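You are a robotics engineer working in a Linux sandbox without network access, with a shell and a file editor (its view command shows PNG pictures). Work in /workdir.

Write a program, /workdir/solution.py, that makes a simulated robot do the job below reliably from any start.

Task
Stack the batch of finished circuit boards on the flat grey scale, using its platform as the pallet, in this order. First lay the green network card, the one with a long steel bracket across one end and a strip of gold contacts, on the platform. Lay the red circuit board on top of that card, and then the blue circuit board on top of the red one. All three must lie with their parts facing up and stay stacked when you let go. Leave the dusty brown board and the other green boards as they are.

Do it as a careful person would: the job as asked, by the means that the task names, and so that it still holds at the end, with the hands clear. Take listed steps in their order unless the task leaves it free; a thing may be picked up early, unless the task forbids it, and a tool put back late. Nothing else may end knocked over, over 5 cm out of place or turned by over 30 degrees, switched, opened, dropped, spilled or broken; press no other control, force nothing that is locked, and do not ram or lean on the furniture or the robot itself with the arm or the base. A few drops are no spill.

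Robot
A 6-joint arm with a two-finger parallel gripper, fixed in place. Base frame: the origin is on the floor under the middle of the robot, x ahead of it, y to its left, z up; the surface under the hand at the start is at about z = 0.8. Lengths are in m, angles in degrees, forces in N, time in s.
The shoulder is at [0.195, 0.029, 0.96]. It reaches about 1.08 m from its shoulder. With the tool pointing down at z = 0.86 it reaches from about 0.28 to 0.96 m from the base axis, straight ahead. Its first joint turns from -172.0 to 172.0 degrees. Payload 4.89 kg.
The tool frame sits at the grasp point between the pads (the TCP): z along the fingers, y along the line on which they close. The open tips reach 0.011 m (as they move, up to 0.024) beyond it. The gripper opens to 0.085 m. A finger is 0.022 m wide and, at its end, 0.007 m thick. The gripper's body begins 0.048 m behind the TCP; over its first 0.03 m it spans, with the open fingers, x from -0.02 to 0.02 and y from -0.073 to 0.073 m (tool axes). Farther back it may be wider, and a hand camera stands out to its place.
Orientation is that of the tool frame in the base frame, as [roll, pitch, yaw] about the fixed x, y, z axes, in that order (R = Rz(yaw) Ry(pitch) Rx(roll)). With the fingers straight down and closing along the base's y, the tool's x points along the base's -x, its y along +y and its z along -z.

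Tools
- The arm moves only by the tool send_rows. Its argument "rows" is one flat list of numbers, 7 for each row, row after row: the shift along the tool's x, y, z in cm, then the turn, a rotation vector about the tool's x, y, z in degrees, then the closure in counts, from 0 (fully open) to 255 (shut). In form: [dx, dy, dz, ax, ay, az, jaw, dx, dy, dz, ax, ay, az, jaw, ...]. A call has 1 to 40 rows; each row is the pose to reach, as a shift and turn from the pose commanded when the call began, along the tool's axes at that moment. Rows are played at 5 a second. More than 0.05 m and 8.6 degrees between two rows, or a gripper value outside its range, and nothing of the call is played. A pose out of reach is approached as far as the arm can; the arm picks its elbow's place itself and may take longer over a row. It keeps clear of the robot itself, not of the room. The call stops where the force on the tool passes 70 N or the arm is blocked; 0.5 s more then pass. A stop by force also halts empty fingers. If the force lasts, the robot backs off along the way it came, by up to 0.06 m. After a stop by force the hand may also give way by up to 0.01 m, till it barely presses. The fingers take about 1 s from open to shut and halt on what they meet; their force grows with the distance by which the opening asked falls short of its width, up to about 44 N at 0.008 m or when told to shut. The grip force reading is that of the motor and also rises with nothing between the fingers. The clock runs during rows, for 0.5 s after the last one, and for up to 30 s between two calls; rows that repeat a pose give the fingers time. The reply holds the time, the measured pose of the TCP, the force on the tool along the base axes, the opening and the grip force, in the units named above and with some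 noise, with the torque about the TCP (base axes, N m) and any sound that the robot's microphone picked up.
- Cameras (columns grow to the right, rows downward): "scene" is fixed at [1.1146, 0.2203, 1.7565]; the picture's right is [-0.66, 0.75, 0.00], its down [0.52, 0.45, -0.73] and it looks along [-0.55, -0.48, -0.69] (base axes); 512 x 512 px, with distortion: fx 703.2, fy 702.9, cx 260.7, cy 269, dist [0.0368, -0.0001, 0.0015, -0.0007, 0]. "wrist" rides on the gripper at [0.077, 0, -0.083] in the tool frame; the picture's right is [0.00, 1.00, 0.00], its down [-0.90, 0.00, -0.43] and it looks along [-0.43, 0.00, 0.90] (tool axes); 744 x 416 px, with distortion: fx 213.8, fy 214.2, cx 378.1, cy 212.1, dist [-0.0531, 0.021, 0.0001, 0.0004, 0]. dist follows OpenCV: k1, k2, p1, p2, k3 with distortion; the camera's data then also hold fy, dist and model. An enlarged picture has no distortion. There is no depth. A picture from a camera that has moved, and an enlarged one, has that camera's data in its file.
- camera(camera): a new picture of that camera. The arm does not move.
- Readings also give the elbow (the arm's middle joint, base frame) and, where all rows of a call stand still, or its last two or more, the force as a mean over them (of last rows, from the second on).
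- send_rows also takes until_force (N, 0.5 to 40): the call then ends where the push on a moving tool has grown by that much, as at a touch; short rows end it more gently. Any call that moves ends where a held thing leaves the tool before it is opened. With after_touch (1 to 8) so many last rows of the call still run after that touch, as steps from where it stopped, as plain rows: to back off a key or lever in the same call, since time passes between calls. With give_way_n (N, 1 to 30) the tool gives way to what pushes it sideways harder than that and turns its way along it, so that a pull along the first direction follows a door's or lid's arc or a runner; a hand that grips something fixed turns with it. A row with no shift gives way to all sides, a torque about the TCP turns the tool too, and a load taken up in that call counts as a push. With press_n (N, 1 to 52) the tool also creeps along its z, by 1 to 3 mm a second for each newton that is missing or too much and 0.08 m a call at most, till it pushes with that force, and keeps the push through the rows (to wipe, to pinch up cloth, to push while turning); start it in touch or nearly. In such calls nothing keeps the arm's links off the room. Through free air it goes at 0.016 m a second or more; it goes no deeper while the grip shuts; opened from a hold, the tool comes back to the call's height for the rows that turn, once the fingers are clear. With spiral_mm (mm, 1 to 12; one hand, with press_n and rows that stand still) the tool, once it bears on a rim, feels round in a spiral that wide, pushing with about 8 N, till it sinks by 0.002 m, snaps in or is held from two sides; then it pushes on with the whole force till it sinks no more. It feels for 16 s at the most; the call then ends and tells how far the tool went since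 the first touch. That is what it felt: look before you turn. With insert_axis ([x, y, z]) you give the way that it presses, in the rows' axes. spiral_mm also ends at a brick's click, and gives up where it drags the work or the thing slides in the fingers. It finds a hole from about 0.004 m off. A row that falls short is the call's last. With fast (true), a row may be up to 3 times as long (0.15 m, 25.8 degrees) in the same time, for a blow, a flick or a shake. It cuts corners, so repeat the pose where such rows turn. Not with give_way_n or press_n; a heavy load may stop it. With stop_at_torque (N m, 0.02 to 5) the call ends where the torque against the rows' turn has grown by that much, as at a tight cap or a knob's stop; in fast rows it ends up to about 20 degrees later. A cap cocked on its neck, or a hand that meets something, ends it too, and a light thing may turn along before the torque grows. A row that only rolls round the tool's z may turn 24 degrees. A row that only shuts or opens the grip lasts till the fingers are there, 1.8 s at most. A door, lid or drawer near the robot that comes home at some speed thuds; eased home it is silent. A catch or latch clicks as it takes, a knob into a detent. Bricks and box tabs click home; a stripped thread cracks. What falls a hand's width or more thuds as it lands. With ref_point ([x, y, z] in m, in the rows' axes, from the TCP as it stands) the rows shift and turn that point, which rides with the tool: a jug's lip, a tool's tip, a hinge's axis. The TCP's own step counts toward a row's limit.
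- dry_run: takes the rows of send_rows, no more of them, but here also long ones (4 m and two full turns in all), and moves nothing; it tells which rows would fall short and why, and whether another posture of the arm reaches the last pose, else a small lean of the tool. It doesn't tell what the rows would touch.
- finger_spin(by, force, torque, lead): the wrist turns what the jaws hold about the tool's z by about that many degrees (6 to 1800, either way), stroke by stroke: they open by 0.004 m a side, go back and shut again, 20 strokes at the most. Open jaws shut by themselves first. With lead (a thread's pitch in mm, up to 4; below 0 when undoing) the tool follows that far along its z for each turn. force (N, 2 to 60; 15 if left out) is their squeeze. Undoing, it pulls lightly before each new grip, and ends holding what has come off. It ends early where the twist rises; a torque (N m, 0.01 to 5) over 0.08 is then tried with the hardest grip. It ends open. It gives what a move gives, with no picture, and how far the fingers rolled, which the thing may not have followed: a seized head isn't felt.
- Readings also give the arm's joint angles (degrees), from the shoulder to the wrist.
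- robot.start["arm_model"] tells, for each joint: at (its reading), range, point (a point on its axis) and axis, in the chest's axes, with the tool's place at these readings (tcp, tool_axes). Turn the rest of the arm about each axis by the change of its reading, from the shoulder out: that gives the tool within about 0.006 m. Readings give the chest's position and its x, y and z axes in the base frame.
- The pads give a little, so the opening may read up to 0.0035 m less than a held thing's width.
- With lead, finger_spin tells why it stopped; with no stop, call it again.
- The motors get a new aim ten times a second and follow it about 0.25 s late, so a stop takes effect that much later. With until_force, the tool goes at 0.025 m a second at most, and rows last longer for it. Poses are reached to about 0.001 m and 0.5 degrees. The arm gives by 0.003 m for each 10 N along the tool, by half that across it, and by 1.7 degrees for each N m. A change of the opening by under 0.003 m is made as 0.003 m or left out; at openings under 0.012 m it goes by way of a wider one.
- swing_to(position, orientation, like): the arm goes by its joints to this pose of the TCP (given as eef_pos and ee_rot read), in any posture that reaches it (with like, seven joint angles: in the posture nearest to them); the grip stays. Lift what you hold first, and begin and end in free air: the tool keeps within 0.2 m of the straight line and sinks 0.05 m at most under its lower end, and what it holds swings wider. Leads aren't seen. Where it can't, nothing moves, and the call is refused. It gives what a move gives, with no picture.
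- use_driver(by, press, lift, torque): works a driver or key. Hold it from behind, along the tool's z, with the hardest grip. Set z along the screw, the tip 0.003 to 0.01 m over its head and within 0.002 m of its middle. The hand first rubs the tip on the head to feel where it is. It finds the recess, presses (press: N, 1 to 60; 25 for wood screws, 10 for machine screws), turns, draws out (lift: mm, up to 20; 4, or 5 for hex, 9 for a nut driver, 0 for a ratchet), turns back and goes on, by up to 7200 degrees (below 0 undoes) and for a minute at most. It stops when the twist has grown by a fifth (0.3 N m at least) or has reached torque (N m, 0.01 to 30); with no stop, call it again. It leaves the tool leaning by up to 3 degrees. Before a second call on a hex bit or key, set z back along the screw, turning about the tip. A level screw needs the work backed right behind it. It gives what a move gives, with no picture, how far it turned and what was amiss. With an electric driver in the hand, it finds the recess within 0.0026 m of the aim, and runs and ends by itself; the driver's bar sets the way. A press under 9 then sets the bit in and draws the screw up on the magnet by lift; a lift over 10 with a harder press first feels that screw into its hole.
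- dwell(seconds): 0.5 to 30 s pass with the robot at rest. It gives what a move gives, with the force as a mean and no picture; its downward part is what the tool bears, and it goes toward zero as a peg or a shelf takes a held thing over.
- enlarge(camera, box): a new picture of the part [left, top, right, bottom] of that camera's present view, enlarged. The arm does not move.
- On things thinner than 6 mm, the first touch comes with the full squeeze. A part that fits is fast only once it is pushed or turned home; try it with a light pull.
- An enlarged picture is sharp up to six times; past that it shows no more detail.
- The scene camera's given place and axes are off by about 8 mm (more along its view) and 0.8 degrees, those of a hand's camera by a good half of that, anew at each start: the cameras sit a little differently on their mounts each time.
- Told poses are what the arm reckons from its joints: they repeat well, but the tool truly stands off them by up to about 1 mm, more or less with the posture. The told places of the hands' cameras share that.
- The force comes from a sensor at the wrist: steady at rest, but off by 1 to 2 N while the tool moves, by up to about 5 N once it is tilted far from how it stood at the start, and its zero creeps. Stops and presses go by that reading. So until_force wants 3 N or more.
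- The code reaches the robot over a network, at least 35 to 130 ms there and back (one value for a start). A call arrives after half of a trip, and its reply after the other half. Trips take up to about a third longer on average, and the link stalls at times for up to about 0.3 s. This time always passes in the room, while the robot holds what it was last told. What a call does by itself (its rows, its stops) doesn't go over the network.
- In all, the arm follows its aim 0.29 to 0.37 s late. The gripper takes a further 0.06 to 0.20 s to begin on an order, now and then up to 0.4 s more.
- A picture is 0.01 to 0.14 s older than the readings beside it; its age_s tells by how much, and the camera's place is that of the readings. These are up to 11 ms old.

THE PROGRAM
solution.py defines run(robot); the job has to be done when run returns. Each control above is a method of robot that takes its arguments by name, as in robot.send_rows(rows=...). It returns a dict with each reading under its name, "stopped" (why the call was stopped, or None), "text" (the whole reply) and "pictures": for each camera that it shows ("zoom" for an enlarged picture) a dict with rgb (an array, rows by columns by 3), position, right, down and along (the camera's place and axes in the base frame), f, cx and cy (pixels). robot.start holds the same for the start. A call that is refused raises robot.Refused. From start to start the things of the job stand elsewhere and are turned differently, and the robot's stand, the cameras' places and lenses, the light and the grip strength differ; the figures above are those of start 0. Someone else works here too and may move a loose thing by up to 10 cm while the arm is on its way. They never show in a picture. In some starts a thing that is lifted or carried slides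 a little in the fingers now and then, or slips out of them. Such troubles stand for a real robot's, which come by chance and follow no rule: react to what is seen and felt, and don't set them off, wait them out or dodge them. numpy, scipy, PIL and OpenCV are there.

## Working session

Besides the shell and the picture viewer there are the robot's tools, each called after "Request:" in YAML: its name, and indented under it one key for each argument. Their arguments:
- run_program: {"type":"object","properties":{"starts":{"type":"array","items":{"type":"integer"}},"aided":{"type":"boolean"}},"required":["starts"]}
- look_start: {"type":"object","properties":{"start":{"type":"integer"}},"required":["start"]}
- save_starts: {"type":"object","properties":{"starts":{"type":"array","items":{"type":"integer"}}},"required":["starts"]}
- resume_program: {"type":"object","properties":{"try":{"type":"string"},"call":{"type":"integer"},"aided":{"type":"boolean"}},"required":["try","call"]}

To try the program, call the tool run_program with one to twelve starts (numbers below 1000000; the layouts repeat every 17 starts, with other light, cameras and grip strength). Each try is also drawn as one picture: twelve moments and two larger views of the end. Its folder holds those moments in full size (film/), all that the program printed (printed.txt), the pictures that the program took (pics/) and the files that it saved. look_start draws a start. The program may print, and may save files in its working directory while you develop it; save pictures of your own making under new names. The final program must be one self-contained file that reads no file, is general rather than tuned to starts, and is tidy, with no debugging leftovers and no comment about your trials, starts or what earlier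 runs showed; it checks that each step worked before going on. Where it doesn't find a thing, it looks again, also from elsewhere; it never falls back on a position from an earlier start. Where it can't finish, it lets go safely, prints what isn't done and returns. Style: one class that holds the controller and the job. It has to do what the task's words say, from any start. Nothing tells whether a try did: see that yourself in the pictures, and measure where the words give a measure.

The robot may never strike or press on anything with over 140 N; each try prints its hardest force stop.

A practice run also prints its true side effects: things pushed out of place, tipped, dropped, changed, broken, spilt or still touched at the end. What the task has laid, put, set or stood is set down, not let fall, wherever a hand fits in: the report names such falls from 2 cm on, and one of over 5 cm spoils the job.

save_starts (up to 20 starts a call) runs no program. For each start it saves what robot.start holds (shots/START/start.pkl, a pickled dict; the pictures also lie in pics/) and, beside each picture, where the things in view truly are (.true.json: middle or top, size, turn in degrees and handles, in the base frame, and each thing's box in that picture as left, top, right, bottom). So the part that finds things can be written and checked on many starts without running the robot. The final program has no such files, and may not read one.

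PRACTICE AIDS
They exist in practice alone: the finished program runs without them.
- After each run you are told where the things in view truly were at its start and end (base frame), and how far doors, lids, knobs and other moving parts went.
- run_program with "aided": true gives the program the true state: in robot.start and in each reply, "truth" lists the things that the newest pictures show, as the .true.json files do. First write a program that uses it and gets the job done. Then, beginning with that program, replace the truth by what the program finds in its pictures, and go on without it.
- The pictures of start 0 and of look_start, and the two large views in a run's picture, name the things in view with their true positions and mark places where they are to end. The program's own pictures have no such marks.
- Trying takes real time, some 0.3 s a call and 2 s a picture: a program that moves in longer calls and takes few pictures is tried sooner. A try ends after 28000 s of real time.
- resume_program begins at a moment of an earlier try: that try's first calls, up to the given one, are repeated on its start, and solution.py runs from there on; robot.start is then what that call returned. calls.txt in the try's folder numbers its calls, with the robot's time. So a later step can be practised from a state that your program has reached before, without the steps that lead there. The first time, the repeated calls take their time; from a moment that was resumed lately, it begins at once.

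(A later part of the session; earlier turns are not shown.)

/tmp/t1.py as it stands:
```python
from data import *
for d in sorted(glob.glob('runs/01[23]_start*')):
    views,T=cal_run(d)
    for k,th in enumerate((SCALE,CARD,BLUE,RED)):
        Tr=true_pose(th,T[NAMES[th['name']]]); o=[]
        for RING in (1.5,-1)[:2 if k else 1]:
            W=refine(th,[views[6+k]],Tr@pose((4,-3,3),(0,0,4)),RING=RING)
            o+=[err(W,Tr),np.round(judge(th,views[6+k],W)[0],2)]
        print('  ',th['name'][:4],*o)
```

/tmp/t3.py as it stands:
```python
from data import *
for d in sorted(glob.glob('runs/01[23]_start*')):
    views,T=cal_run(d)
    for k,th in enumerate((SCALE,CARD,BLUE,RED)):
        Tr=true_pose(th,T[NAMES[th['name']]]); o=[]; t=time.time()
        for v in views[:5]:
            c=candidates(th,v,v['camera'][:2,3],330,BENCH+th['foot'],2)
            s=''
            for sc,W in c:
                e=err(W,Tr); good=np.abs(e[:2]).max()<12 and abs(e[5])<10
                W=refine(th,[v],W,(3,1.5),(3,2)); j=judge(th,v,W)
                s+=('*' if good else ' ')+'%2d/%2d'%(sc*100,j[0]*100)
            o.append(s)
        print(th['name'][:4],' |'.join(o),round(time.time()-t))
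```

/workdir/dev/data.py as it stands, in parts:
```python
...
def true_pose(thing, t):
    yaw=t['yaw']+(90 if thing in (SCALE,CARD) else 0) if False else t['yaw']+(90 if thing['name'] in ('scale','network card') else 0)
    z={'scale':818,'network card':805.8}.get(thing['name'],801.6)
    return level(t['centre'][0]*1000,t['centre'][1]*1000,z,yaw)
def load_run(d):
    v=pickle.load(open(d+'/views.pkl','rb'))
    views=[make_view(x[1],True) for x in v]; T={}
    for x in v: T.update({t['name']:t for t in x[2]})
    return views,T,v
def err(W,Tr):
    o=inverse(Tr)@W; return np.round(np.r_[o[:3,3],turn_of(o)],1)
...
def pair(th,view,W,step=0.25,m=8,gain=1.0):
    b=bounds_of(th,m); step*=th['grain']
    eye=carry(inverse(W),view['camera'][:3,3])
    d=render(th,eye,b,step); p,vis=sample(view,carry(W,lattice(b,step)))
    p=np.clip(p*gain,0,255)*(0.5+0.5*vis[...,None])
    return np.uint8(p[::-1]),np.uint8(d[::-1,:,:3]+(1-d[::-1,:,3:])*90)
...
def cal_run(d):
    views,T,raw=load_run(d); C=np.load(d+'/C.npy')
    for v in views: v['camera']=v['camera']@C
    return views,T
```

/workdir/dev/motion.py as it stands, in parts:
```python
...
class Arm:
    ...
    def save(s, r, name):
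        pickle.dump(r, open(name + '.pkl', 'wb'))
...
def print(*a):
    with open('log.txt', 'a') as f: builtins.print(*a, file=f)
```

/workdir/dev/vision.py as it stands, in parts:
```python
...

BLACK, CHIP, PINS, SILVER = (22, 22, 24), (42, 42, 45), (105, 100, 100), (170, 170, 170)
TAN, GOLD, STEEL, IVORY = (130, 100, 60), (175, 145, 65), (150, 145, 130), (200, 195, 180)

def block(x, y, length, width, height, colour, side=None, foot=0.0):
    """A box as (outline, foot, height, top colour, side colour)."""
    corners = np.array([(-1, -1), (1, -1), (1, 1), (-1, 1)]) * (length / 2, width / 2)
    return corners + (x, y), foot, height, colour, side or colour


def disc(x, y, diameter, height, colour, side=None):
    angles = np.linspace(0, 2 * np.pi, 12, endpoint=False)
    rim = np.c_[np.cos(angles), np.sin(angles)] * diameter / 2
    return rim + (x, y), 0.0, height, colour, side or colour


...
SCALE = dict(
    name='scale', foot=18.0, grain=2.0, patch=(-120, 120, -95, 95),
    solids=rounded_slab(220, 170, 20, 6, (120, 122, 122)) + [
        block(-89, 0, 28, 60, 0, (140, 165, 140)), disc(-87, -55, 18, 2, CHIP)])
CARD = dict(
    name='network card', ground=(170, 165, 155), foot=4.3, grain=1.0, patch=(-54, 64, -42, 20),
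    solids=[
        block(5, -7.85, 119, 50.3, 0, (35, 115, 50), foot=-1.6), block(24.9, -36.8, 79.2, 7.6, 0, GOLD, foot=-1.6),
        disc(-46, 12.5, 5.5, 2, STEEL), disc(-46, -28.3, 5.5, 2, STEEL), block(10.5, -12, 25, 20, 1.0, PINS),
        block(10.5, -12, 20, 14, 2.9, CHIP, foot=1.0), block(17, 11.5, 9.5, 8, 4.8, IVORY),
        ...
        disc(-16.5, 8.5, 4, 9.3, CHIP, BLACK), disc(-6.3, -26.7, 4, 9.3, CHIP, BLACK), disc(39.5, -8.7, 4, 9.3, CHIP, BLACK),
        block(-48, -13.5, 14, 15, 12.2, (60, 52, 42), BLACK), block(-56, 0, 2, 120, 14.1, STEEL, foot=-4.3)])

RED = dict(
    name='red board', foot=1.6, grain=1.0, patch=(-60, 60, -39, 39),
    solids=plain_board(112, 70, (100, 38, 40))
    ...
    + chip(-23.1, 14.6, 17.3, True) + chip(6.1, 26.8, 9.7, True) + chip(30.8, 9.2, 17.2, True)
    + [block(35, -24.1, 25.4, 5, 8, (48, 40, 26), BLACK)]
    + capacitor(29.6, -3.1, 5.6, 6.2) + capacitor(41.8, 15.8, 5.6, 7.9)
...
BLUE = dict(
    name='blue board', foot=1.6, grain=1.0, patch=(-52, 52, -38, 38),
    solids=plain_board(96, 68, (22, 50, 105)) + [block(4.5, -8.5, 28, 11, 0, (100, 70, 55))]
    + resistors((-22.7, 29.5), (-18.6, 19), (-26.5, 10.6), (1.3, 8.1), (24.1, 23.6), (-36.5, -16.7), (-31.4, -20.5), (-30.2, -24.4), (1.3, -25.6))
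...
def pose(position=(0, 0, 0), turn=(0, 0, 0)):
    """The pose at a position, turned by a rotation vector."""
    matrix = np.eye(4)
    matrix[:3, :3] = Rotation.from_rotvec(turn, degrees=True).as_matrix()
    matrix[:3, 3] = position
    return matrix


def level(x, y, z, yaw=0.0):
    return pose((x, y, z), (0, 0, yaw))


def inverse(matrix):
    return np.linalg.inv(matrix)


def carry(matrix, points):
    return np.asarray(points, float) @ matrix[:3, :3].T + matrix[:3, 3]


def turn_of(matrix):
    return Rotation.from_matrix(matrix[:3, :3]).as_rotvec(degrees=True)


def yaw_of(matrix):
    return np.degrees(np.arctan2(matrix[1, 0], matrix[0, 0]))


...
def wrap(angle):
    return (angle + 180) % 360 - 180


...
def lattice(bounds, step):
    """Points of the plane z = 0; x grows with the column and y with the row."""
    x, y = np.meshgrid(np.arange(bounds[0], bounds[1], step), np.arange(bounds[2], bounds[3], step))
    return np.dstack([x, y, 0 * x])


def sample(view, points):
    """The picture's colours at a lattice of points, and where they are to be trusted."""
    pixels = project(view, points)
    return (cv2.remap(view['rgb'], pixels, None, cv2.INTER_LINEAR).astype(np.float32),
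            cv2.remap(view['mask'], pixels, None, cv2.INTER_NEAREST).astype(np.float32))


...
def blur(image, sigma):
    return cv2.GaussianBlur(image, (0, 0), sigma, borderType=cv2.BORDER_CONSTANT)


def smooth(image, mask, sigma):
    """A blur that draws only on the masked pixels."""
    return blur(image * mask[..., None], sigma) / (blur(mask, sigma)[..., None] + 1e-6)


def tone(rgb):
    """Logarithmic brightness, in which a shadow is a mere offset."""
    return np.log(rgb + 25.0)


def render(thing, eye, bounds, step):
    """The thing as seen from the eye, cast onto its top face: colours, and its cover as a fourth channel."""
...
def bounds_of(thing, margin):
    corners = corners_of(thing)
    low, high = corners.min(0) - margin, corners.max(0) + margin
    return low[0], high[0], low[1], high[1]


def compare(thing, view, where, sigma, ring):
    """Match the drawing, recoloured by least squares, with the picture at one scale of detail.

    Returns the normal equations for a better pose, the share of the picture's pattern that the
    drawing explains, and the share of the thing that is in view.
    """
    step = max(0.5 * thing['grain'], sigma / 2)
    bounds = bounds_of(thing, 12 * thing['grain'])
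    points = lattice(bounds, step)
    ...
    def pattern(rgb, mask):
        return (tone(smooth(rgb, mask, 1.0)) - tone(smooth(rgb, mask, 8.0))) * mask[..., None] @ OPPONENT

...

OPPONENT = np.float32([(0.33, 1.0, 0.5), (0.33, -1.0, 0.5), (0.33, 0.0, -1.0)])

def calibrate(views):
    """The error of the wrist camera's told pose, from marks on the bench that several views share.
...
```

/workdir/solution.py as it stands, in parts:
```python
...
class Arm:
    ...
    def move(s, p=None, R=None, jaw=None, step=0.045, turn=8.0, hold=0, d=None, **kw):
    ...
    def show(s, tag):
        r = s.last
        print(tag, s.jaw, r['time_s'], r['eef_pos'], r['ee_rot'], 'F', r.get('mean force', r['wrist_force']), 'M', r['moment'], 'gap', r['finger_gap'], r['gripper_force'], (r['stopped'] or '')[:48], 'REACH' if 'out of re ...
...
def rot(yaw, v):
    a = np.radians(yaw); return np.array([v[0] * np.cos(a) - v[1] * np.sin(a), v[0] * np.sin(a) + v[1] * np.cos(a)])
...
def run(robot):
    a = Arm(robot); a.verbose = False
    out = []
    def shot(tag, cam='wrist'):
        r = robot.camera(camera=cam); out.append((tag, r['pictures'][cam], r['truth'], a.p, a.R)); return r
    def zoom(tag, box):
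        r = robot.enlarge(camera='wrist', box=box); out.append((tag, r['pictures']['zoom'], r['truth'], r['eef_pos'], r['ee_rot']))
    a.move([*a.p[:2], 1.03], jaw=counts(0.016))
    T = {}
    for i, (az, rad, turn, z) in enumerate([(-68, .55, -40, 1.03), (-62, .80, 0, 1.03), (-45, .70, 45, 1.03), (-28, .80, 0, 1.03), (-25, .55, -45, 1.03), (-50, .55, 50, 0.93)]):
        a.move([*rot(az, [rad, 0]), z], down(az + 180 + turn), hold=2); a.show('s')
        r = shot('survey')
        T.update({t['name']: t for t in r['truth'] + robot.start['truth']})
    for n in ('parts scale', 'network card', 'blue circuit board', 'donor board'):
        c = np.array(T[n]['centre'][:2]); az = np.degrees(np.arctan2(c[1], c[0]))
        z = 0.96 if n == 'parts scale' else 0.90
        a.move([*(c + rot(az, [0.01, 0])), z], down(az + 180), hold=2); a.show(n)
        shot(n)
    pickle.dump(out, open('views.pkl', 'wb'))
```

```bash
cd /workdir; python - <<'EOF'
s=open('dev/vision.py').read()
a=s.index("def compare("); b=s.index("OPPONENT = ")
new='''def pattern(rgb, mask, fine, coarse):
    """Local contrast in brightness and two colour axes, with strong edges tamed."""
    detail = tone(smooth(rgb, mask, fine))
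    return np.tanh((detail - smooth(detail, mask, coarse)) @ OPPONENT / 0.25) * mask[..., None]


def colour_match(thing, mean):
    """From 1 to 0 as a mean colour departs from the hue of the thing."""
    hue = (tone(mean) - tone(np.float32(thing['mean']))) @ OPPONENT[:, 1:]
    return np.exp(-(hue ** 2).sum(-1) / 0.5)


def overlay(thing, view, where, step, ring):
    """The picture and the drawing on one lattice of the thing's face, and the mask to compare them in."""
    bounds = bounds_of(thing, 12 * thing['grain'])
    points = lattice(bounds, step)
    eye = carry(inverse(where), view['camera'][:3, 3])
    photo, visible = sample(view, carry(where, points))
    if eye[2] < 30:
        eye[2], visible = 30, 0 * visible
    drawing = render(thing, eye, bounds, step)
    inside = np.float32(drawing[..., 3] > 0.5)
    face = visible * inside > 0
    if face.any():
        gain = drawing[face][:, :3].mean() / (photo[face].mean() + 1)
        outside = visible * (1 - cv2.dilate(inside, np.ones((5, 5))))
        drawing[..., :3] += (1 - drawing[..., 3:]) * gain * smooth(photo, outside, 4 * thing['grain'] / step)
    kernel = np.ones((2 * int(abs(ring) / step + 0.5) + 1,) * 2)
    mask = visible * (cv2.dilate(inside, kernel) if ring > 0 else cv2.erode(inside, kernel))
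    return points, eye, photo, drawing, mask, face.sum() / inside.sum()


def linearise(thing, view, where, sigma, RING):
    """Normal equations for the change of pose that best lays the recoloured drawing on the picture."""
    step = max(0.5 * thing['grain'], sigma / 2)
    points, eye, photo, drawing, mask, _ = overlay(thing, view, where, step, RING * sigma if RING > 0 or thing is SCALE else RING)
    used = mask > 0
    if used.sum() < 60:
        return np.zeros((6, 6)), np.zeros(6)
    both = smooth(np.dstack([photo, drawing]), mask, sigma / step)
    both[..., :6] = tone(both[..., :6])
    both -= smooth(both, mask, (3 * sigma + 4 * thing['grain']) / step)
    shown, drawn = both[used][:, :3], both[used][:, 3:]
    weight = np.ones(len(shown), np.float32)
    for _ in range(2):
        weighted = drawn.T * weight
        mix = np.linalg.solve(weighted @ drawn + 1e-5 * len(drawn) * np.eye(4), weighted @ shown)
        error = shown - drawn @ mix
        square = (error ** 2).sum(1)
        spread = 4 * np.median(square) + 1e-6
        weight = 1 / (1 + square / spread)
    down, right = [slope[used] for slope in np.gradient(both[..., 3:] @ mix, step, axis=(0, 1))]
    x, y = points[used][:, :1], points[used][:, 1:2]
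    up = (right * (x - eye[0]) + down * (y - eye[1])) / eye[2]
    turns = np.radians(1) * np.stack([up * y, -up * x, down * x - right * y], -1)
    jacobian = -np.concatenate([np.stack([right, down, up], -1), turns], -1)
    weighted = (jacobian * (weight / spread * (step / sigma) ** 2 / 4)[:, None, None]).reshape(-1, 6).T
    return weighted @ jacobian.reshape(-1, 6), weighted @ error.ravel()


def refine(thing, views, where, sigmas=(4, 2, 1), slack=(10, 6), RING=1.5):
    """Fit a thing's pose to views, from coarse to fine; slack is how far its height and tilt may be off."""
    guess = where
    stiffness = np.diag(1 / np.array([50, 50, slack[0], slack[1], slack[1], 50.0]) ** 2)
    for sigma in np.multiply(sigmas, thing['grain']):
        for _ in range(6):
            terms = [linearise(thing, view, where, sigma, RING) for view in views]
            off = inverse(where) @ guess
            change = np.linalg.solve(stiffness + sum(term[0] for term in terms),
                                     stiffness @ np.r_[off[:3, 3], turn_of(off)] + sum(term[1] for term in terms))
            change /= max(1, np.abs(change).max() / (3 * sigma))
            where = where @ pose(change[:3], change[3:])
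            if np.abs(change).max() < 0.1 * sigma:
                break
    return where


def judge(thing, view, where):
    """How well the thing's face matches the picture at this pose, and what share of it is in view."""
    _, _, photo, drawing, mask, seen = overlay(thing, view, where, 0.5 * thing['grain'], -1.5 * thing['grain'])
    if mask.sum() < 1000:
        return 0.0, seen
    shown, drawn = [pattern(rgb, mask, 2.5, 12) for rgb in (photo, drawing[..., :3])]
    likeness = (shown * drawn).sum() / (np.sqrt((shown ** 2).sum() * (drawn ** 2).sum()) + 1e-6)
    return float(likeness * colour_match(thing, photo[mask > 0].mean(0)) ** 0.5), seen


def candidates(thing, view, centre, radius, height, count=3):
    """The level poses round a place at which the thing's drawing best matches the picture."""
    step = 2.0 * thing['grain']
    drawing = render(thing, np.array([0, 0, 1e4]), thing['patch'], step)
    colours = drawing[..., :3] + (1 - drawing[..., 3:]) * np.float32((35, 45, 62))
    template = pattern(colours, np.ones(colours.shape[:2], np.float32), 1, 5)
    reach = radius + np.abs(thing['patch']).max()
    photo, visible = sample(view, lattice((-reach, reach, -reach, reach), step / 2) + (*centre[:2], height))
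    size = (len(photo) // 2,) * 2
    photo = cv2.resize(photo, size, interpolation=cv2.INTER_AREA)
    visible = np.float32(cv2.resize(visible, size, interpolation=cv2.INTER_AREA) > 0.99)
    layers = np.dstack([pattern(photo, visible, 1, 5), colour_match(thing, smooth(photo, visible, 7)) * visible])
    middle, shape = (size[0] - 1) / 2, template.shape[1::-1]
    peaks = []
    for yaw in range(0, 360, 6):
        turned = cv2.warpAffine(layers, cv2.getRotationMatrix2D((middle, middle), yaw, 1), size)
        image = np.ascontiguousarray(turned[..., :3])
        scores = cv2.matchTemplate(image, template, cv2.TM_CCORR) / np.sqrt((template ** 2).sum() * template[..., 0].size)
        energy, colour = [cv2.blur(layer, shape, anchor=(0, 0))[:len(scores), :scores.shape[1]]
                          for layer in ((image ** 2).sum(2), turned[..., 3])]
        _, score, _, corner = cv2.minMaxLoc(scores / np.sqrt(energy + 0.02) * np.sqrt(np.abs(colour)))
        shift = (np.array(corner) - middle) * step - thing['patch'][::2]
        peaks.append((score, level(*centre[:2], height, yaw) @ pose((*shift, 0))))
    best = []
    for score, where in sorted(peaks, key=lambda peak: -peak[0]):
        if all(np.linalg.norm(where[:2, 3] - other[:2, 3]) > 15 or abs(wrap(yaw_of(where) - yaw_of(other))) > 20 for _, other in best):
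            best.append((score, where))
    return best[:count]


'''
s=s[:a]+new+s[b:]
s=s.replace("ground=(170, 165, 155), ","mean=(55, 90, 52), ").replace("patch=(-54, 64, -42, 20)","patch=(-52, 64, -39, 17)")
s=s.replace("name='scale', ","name='scale', mean=(120, 122, 122), ").replace("name='red board', ","name='red board', mean=(85, 42, 43), ").replace("name='blue board', ","name='blue board', mean=(42, 54, 85), ")
s=s.replace("patch=(-60, 60, -39, 39)","patch=(-56, 56, -35, 35)").replace("patch=(-52, 52, -38, 38)","patch=(-48, 48, -34, 34)")
s=s.replace(", block(-56, 0, 2, 120, 14.1, STEEL, foot=-4.3)]","]")
s=s.replace("        disc(-46, 12.5,","        block(-38, -9.5, 33, 35, 0, (20, 75, 35)), disc(-46, 12.5,")
s=s.replace("BLACK, CHIP, PINS, SILVER = (22, 22, 24), (42, 42, 45), (105, 100, 100), (170, 170, 170)","BLACK, CHIP, PINS, SILVER = (25, 25, 26), (52, 50, 52), (100, 95, 95), (160, 160, 160)")
s=s.replace("(48, 40, 26)","(75, 60, 36)").replace("(130, 100, 60), (175, 145, 65)","(145, 110, 80), (150, 130, 55)").replace("[block(4.5, -8.5, 28, 11, 0, (100, 70, 55))]","[block(1, -9, 22, 11, 0, (105, 72, 50)), block(13, -5, 10, 7, 0, (75, 62, 70))]")
open('dev/vision.py','w').write(s)
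EOF
dev/py /tmp/t1.py; dev/py /tmp/t3.py
```

```text
   scal [-0.7  1.3 -1.1 -1.4  0.1  0. ] 0.55
   netw [ 2.5  0.4 -3.8  1.8 -2.  -0.4] 0.6 [-1.5  0.4  5.6  2.   2.9 -0.2] 0.6
   blue [-0.1 -1.3  0.9 -1.3  0.8  0.3] 0.78 [-0.  -1.3  1.  -1.1  0.9  0.3] 0.78
   red  [-1.2 -0.3  0.1  0.2  0.8  0.6] 0.76 [-1.3 -0.4  0.4 -0.   0.1  0.4] 0.76
   scal [-0.3  1.9 -1.2 -1.   0.  -0. ] 0.53
   netw [  4.3   1.1  -3.8   1.  -15.5  -0.2] 0.55 [-9.5  0.7 19.3  1.1 -2.6  0. ] 0.41
   blue [-0.5 -0.9  0.6 -1.2  1.5 -0.3] 0.72 [-0.3 -0.9  1.1 -0.7  1.3 -0.4] 0.73
   red  [ 0.1 -0.6  1.  -0.1 -0.2  0.1] 0.72 [ 0.1 -0.4  0.9  0.6 -0.1  0.1] 0.72
   scal [-1.1  2.3 -1.5 -1.1 -0.1 -0.1] 0.55
   netw [  3.6  -0.3  -4.    0.6 -11.9  -0. ] 0.53 [-10.6  -0.3  18.7   2.1  -2.5  -0.2] 0.4
   blue [ 0.7 -0.5  2.3 -0.2  0.6 -0. ] 0.72 [ 0.8 -0.9  3.   0.8 -1.3 -0.4] 0.72
   red  [ 0.9 -0.8  1.2  0.6  1.5 -0.5] 0.7 [ 0.9 -0.5  1.1  2.4  2.  -0.6] 0.71
   scal [-1.4 -0.6 -0.7 -1.2  0.  -0.1] 0.54
   netw [ 1.6 -0.9 -4.8  2.9 -9.3 -0.1] 0.57 [-6.7 -1.4 13.7  3.8  1.9  0.1] 0.49
   blue [ 0.   1.3  0.8 -1.4 -0.3 -0.3] 0.71 [ 0.3  1.6  1.7 -0.7  1.7 -0.9] 0.71
   red  [ 0.9 -0.6  0.2  0.7  0.8 -0.3] 0.73 [ 0.9 -0.3  0.5  1.9  1.3 -0.3] 0.73
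scal  42/12 39/ 7 | 29/ 0 27/11 | 74/ 4*73/57 | 35/ 4 32/ 3 |*70/52 66/ 4 4
netw  31/31 31/28 | 29/29 27/27 | 32/30 29/30 | 23/10 23/20 | 30/30 30/30 11
blue  23/20 22/ 7 |*61/71 33/21 |*28/70 24/-10 |*59/74 32/26 | 21/17 20/15 10
red  *50/76 23/17 | 15/-1 14/ 8 | 16/-1 15/ 6 | 13/ 4 12/ 1 |*37/70 23/15 10
scal  43/ 2 39/ 7 | 27/ 0 25/ 4 |*76/44 74/ 7 | 37/ 4 32/ 4 |*63/55 56/ 3 4
netw  32/29 31/33 | 32/34 29/28 | 30/32 29/31 | 26/16 23/26 | 22/24 21/26 10
blue  28/-5 27/ 9 |*62/74 34/-1 |*51/66 26/24 | 20/ 9 19/12 | 19/14 18/ 8 8
red  *20/67 20/ 5 |*33/77 20/12 | 16/ 4 16/-4 | 13/ 0 13/-4 | 10/ 3 10/ 8 10
scal  44/-1 42/11 | 34/12 33/15 |*73/47 71/ 4 | 37/ 0 32/ 3 |*67/58 59/ 2 4
netw  30/28 28/25 | 31/31 30/29 | 30/26 28/28 | 25/26 23/ 9 | 29/27 21/21 9
blue *45/66 28/18 |*49/71 27/ 5 |*51/66 26/11 | 20/15 19/ 9 | 19/ 9 19/ 0 8
red  *42/67 22/12 | 15/ 0 14/ 8 | 15/ 0 14/ 0 | 12/ 1 11/ 4 | 22/58 16/14 10
scal  43/ 8 38/14 | 29/ 0 26/-3 |*74/57 73/ 4 | 35/ 4 32/ 4 |*70/52 64/ 4 4
netw  31/29 30/32 | 28/28 28/30 | 32/31 29/30 | 25/26 23/ 9 | 22/27 21/26 12
blue *59/70 36/22 |*64/73 31/19 |*49/64 25/ 3 | 19/14 18/13 | 20/16 19/10 10
red  *30/62 19/11 | 16/11 15/-1 | 16/ 8 15/ 8 | 12/ 4 12/-1 | 10/ 4 10/ 1 11
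```

```bash
cd /workdir; python - <<'EOF'
s=open('solution.py').read()
s=s.replace("[(-68, .55, -40, 1.03), (-62, .80, 0, 1.03), (-45, .70, 45, 1.03), (-28, .80, 0, 1.03), (-25, .55, -45, 1.03), (-50, .55, 50, 0.93)]",
 "[(-70, .55, 0, 1.03), (-62, .80, -70, 1.03), (-44, .76, 0, 1.03), (-26, .82, 70, 1.03), (-28, .55, 0, 1.03), (-50, .55, -60, 0.93)]")
s=s.replace("""        z = 0.96 if n == 'parts scale' else 0.90
        a.move([*(c + rot(az, [0.01, 0])), z], down(az + 180), hold=2); a.show(n)
        shot(n)
""","""        looks = [(0, 0.04, 0.97), (80, 0.04, 0.97)] if n == 'parts scale' else [(-100, 0.03, 0.90), (-50, 0.02, 0.87), (-20, 0.02, 0.91), (-20, 0.0, 0.855), (45, 0.03, 0.88), (100, 0.04, 0.88)]
        for turn, back, z in looks:
            if n != 'network card': z = max(z, 0.88)
            a.move([*(c - rot(az + 180 + turn, [back, 0])), z], down(az + 180 + turn), hold=2); a.show(n)
            shot(n)
        a.move([*a.p[:2], 0.92])
""")
open('solution.py','w').write(s)
EOF
```

```text
(no output)
```

Request:
run_program:
  starts: [9,12]
  aided: true

```text
start 9: the program ran to its end; ended at 73 s after 57 calls; force stops 0; side effects: none; picture: runs/014_start9/film.png
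truly, at the start (base frame, m): network card middle [0.82, -0.314, 0.811], turned -137.0 degrees; parts scale pan top [0.494, -0.168, 0.818], turned -135.0 degrees; donor board middle [0.282, -0.452, 0.805], turned 9.0 degrees; blue circuit board middle [0.435, -0.668, 0.805], turned -135.0 degrees; parts scale tare button middle [0.381, -0.134, 0.819], slid to -0.0 (shut 0.0, open 0.002); parts scale middle [0.481, -0.155, 0.809], turned -135.0 degrees; cell contact slider middle [0.453, -0.466, 0.839], slid to 0.0 (shut 0.0, open 0.007); cell tester load key middle [0.431, -0.514, 0.828], slid to -0.0 (shut 0.0, open 0.002); cell tester middle [0.456, -0.505, 0.821], turned -135.0 degrees; red wire middle [0.647, -0.317, 0.803]; blue wire middle [0.643, -0.333, 0.804]; tin signal modulator middle [0.661, -0.297, 0.813], turned -143.0 degrees; orange wire middle [0.652, -0.321, 0.805]; black wire middle [0.65, -0.343, 0.808]; black wire middle [0.657, -0.334, 0.807]; aa battery middle [0.377, -0.556, 0.807], turned -45.0 degrees
truly, at the end (base frame, m): network card middle [0.82, -0.314, 0.811], turned -137.0 degrees; parts scale pan top [0.494, -0.168, 0.818], turned -135.0 degrees; donor board middle [0.282, -0.452, 0.805], turned 9.0 degrees; blue circuit board middle [0.435, -0.668, 0.805], turned -135.0 degrees; cell contact slider middle [0.453, -0.466, 0.839], slid to 0.0 (shut 0.0, open 0.007); cell tester load key middle [0.431, -0.514, 0.828], slid to -0.0 (shut 0.0, open 0.002); aa battery middle [0.377, -0.556, 0.807], turned -45.0 degrees; aa battery middle [0.358, -0.576, 0.807], turned -45.0 degrees; cell tester middle [0.456, -0.505, 0.821], turned -135.0 degrees; aa battery middle [0.338, -0.596, 0.807], turned -45.0 degrees; board with two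 cracked joints middle [0.279, -0.682, 0.805], turned -131.0 degrees; used cell box middle [0.543, -0.583, 0.821], turned -135.0 degrees; parts scale tare button middle [0.381, -0.134, 0.819], slid to -0.0 (shut 0.0, open 0.002); parts scale middle [0.481, -0.155, 0.809], turned -135.0 degrees; solder reel middle [0.184, -0.728, 0.812], turned -127.0 degrees; brown circuit board middle [0.354, -0.757, 0.805], turned -135.0 degrees
truly, parts that move: parts scale tare button slides from 0 (shut) to 2 (open) mm: -0 at the start, -0 to -0 on the way, -0 at the end; cell contact slider slides from 0 (shut) to 7 (open) mm: 0 at the start, 0 to 0 on the way, 0 at the end; cell tester load key slides from 0 (shut) to 2 (open) mm: -0 at the start, -0 to -0 on the way, -0 at the end; fan rotor turns from 0 (shut) to 360 (open) degrees: -0 at the start, -0 to -0 on the way, -0 at the end; board preheater power switch slides from 0 (shut) to 12 (open) mm: 0 at the start, 0 to 0 on the way, 0 at the end; fume fan power switch slides from 0 (shut) to 12 (open) mm: 0 at the start, 0 to 0 on the way, 0 at the end; sprung cell contact slides from 0 (shut) to 4 (open) mm: -0 at the start, -0 to -0 on the way, -0 at the end

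start 12: the program ran to its end; ended at 78 s after 57 calls; force stops 0; side effects: none; picture: runs/014_start12/film.png
truly, at the start (base frame, m): network card middle [0.749, -0.385, 0.811], turned -137.0 degrees; parts scale pan top [0.423, -0.239, 0.818], turned -135.0 degrees; donor board middle [0.262, -0.484, 0.805], turned -156.0 degrees; blue circuit board middle [0.364, -0.739, 0.805], turned -135.0 degrees; cell contact slider middle [0.383, -0.537, 0.839], slid to 0.0 (shut 0.0, open 0.007); cell tester load key middle [0.36, -0.585, 0.828], slid to -0.0 (shut 0.0, open 0.002); parts scale tare button middle [0.31, -0.204, 0.819], slid to -0.0 (shut 0.0, open 0.002); cell tester middle [0.385, -0.576, 0.821], turned -135.0 degrees; aa battery middle [0.307, -0.627, 0.807], turned -45.0 degrees; aa battery middle [0.287, -0.647, 0.807], turned -45.0 degrees; aa battery middle [0.267, -0.667, 0.807], turned -45.0 degrees; parts scale middle [0.41, -0.226, 0.809], turned -135.0 degrees; board with two cracked joints middle [0.209, -0.753, 0.805], turned -131.0 degrees; used cell box middle [0.472, -0.653, 0.821], turned -135.0 degrees
truly, at the end (base frame, m): network card middle [0.749, -0.385, 0.811], turned -137.0 degrees; donor board middle [0.262, -0.484, 0.805], turned -156.0 degrees; blue circuit board middle [0.364, -0.739, 0.805], turned -135.0 degrees; cell contact slider middle [0.383, -0.537, 0.839], slid to 0.0 (shut 0.0, open 0.007); cell tester load key middle [0.36, -0.585, 0.828], slid to -0.0 (shut 0.0, open 0.002); cell tester middle [0.385, -0.576, 0.821], turned -135.0 degrees; aa battery middle [0.307, -0.627, 0.807], turned -45.0 degrees; aa battery middle [0.287, -0.647, 0.807], turned -45.0 degrees; aa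 battery middle [0.267, -0.667, 0.807], turned -45.0 degrees; parts scale tare button middle [0.31, -0.204, 0.819], slid to -0.0 (shut 0.0, open 0.002); parts scale middle [0.41, -0.226, 0.809], turned -135.0 degrees; used cell box middle [0.472, -0.653, 0.821], turned -135.0 degrees; blue wire middle [0.573, -0.404, 0.804]; black wire middle [0.579, -0.414, 0.808]; red wire middle [0.576, -0.388, 0.803]; orange wire middle [0.582, -0.392, 0.805]
truly, parts that move: cell contact slider slides from 0 (shut) to 7 (open) mm: 0 at the start, 0 to 0 on the way, 0 at the end; cell tester load key slides from 0 (shut) to 2 (open) mm: -0 at the start, -0 to -0 on the way, -0 at the end; parts scale tare button slides from 0 (shut) to 2 (open) mm: -0 at the start, -0 to -0 on the way, -0 at the end; board preheater power switch slides from 0 (shut) to 12 (open) mm: 0 at the start, 0 to 0 on the way, 0 at the end; fan rotor turns from 0 (shut) to 360 (open) degrees: -0 at the start, -0 to -0 on the way, -0 at the end; sprung cell contact slides from 0 (shut) to 4 (open) mm: -0 at the start, -0 to -0 on the way, -0 at the end; fume fan power switch slides from 0 (shut) to 12 (open) mm: 0 at the start, 0 to 0 on the way, 0 at the end
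```

```bash
cd /workdir; cat > /tmp/t2.py <<'EOF'
from data import *
rows=[]
for d in sorted(glob.glob('runs/014_start*')):
    views,T,raw=load_run(d)
    C,n=calibrate(views[:6]); print(d,err(C,np.eye(4)),n); np.save(d+'/C.npy',C)
    views,T=cal_run(d)
    Tr=true_pose(CARD,T['network card'])
    vs=[v for v,r in zip(views,raw) if r[0]=='network card']
    W=refine(CARD,vs,Tr,RING=-1); print(err(W,Tr))
    for v in vs: print([ (err(refine(CARD,[v],W,RING=r),W)) for r in (1.5,-1)],np.round(judge(CARD,v,W),2))
    if d.endswith('12'):
        P=[pair(CARD,v,W,m=10) for v in vs]
        rows+=[[p[0] for p in P[:3]],[p[1] for p in P[:3]],[p[0] for p in P[3:]],[p[1] for p in P[3:]]]
show(rows)
EOF
dev/py /tmp/t2.py
```

```text
runs/014_start12 [-2.6  1.1  6.3 -0.4 -0.6  0.3] 1050
[ 1.3 -1.1  0.1 -2.9  0.9 -0.5]
[array([ 0.1, -1.2, -3.2,  1.6, -1.5, -0.3]), array([ 0.3, -0.9, -3. , -2.1, -0.3, -0.3])] [0.6 1. ]
[array([ 2.1, -0.6, -4.5, -2.3, -2.3,  0.4]), array([ 0.5,  0.1, -0.2, -0.5,  3.2, -0.3])] [0.57 0.66]
[array([ 2.4, -0. , -4.8, -0.5, -1.1,  0.2]), array([-0.3,  0.1,  2.3,  0.8,  3.3,  0.1])] [0.61 0.88]
[array([  8.3,  -2.3, -14.5,  -0.8,   2.4,  -1.1]), array([-12.7,   2.4,  11.5,  -2. ,  -1.6,   1.5])] [0.43 0.42]
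[array([ 0. ,  0.3, -1.5,  0.2,  2.2,  0.7]), array([ 0.1,  0.6, -1.1,  5.4,  0.5, -0. ])] [0.6 1. ]
[array([-0.4,  0.1, -1.8,  0.3, -2.5, -0.3]), array([-0.5, -0. ,  1.3,  6. , -5.5, -0.4])] [0.6 1. ]
runs/014_start9 [-2.7  2.8 -6.8 -0.1 -0.3  0.4] 916
[ 0.  -1.   0.1  2.3 -1.1 -1.1]
[array([ 1.3,  0.5,  0. ,  0.4, -0.3, -0.3]), array([ 0.3, -0.7, -0.5,  0.5, -0.3, -1.1])] [0.   0.02]
[array([ 0.5,  8.2, -1.5,  0. , -1. ,  6.8]), array([-2.7,  6.2, -0.8,  0. , -0.4,  6.1])] [0.   0.02]
[array([ 1.2,  2.2, -0.3,  0.4, -0.2,  1.2]), array([  4. , -10.2,   2.2,  -0.2,   0.7, -11.6])] [0.   0.03]
[array([1. , 1.5, 0.4, 0.5, 0.1, 1. ]), array([ 0.6, -4.8,  2.8, -0.3,  1. , -5.2])] [0.   0.03]
[array([ 0.2, -0.4, -1.5, -5.1,  2.7,  0.8]), array([ 0.1, -0. , -1. ,  2.5,  0.9,  0.3])] [0.59 1.  ]
[array([ 0.1, -0.6, -1.5, -5.1, -1.4,  0.6]), array([ 0.3, -0.2,  2.8,  0.5, -4.2,  0.7])] [0.6 1. ]
```

View /tmp/v/a.png

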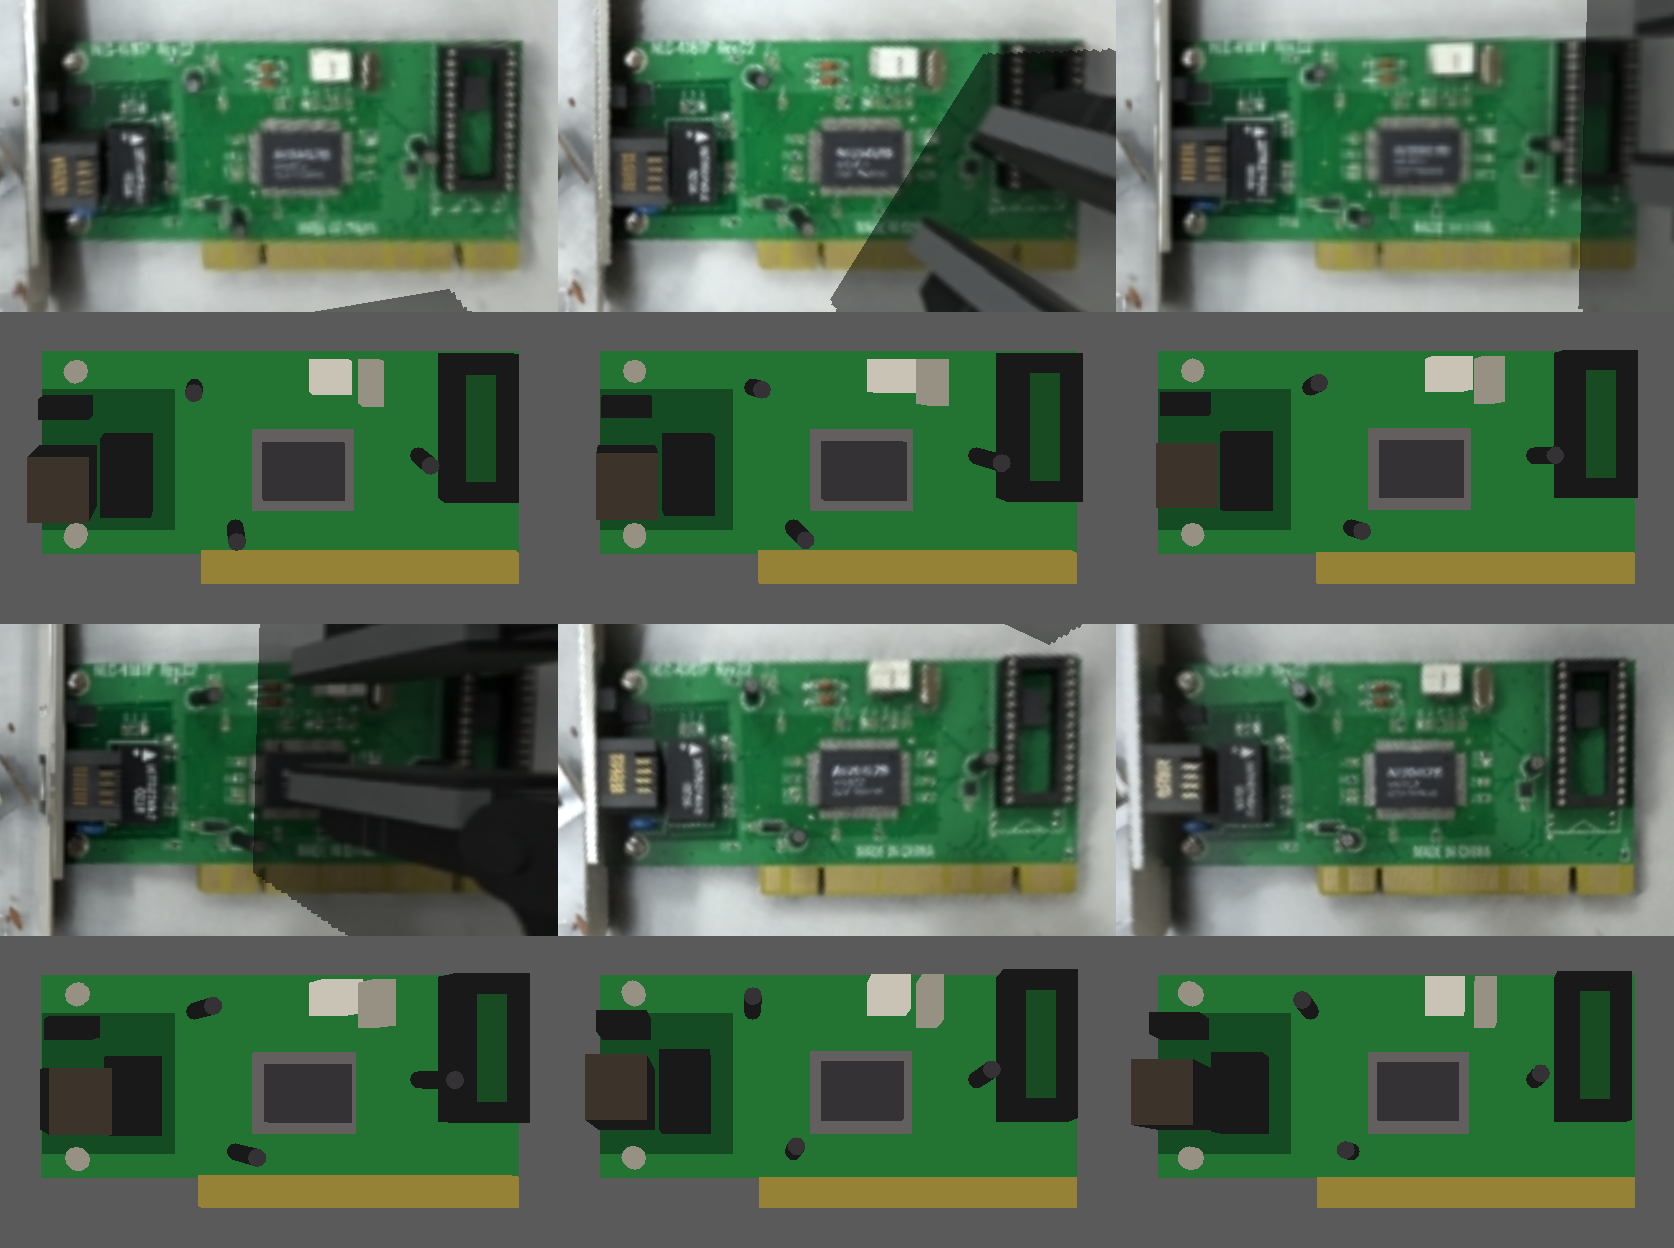

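```bash
cd /workdir; sed -n 5,16p runs/014_start9/log.txt | sed 's/ M \[.*gap/ gap/' | cut -c1-160
```

```text
s 207 17.7 [0.4856, -0.258, 1.0288] [179.7, 0.3, 152.0] F [-0.16, 0.48, -0.35] gap 0.016 0.1  
s 207 21.2 [0.3532, -0.4222, 0.9314] [-179.8, 0.2, 70.2] F [0.2, -0.15, -0.45] gap 0.016 0.0  
parts scale 207 24.9 [0.52, -0.1671, 0.9701] [180.0, -0.1, 161.9] F [-0.22, 0.46, -0.08] gap 0.016 0.0  
parts scale 207 28.5 [0.4993, -0.1202, 0.9699] [-179.8, -0.1, -117.7] F [-0.29, -0.03, -0.18] gap 0.016 0.1  
network card 207 32.8 [0.6401, -0.2185, 0.9106] [-179.9, 0.1, -37.9] F [-0.1, 0.3, -0.3] gap 0.016 0.2  REACH
network card 207 34.1 [0.641, -0.2179, 0.9099] [179.7, 0.0, -37.5] F [0.3, 0.1, 0.0] gap 0.016 0.0  REACH
network card 207 35.2 [0.642, -0.2181, 0.9099] [179.8, 0.0, -37.6] F [0.0, 0.6, 0.1] gap 0.016 0.1  REACH
network card 207 36.3 [0.6421, -0.2172, 0.9098] [179.8, 0.0, -37.6] F [-0.3, 0.4, 0.0] gap 0.016 0.1  REACH
network card 207 40.6 [0.8488, -0.3014, 0.8802] [-179.8, -0.3, -155.5] F [0.27, 0.17, -0.06] gap 0.016 0.1  
network card 207 43.4 [0.8277, -0.2744, 0.8802] [-179.8, 0.0, -101.0] F [0.2, 0.02, -0.3] gap 0.016 0.1  
blue circuit board 207 46.7 [0.6573, -0.4376, 0.9122] [-179.9, 0.1, -51.4] F [0.3, -0.1, -0.2] gap 0.016 0.0  REACH
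blue circuit board 207 47.9 [0.6575, -0.4375, 0.9118] [180.0, 0.1, -51.4] F [0.3, 0.0, -0.4] gap 0.016 0.0  REACH
```

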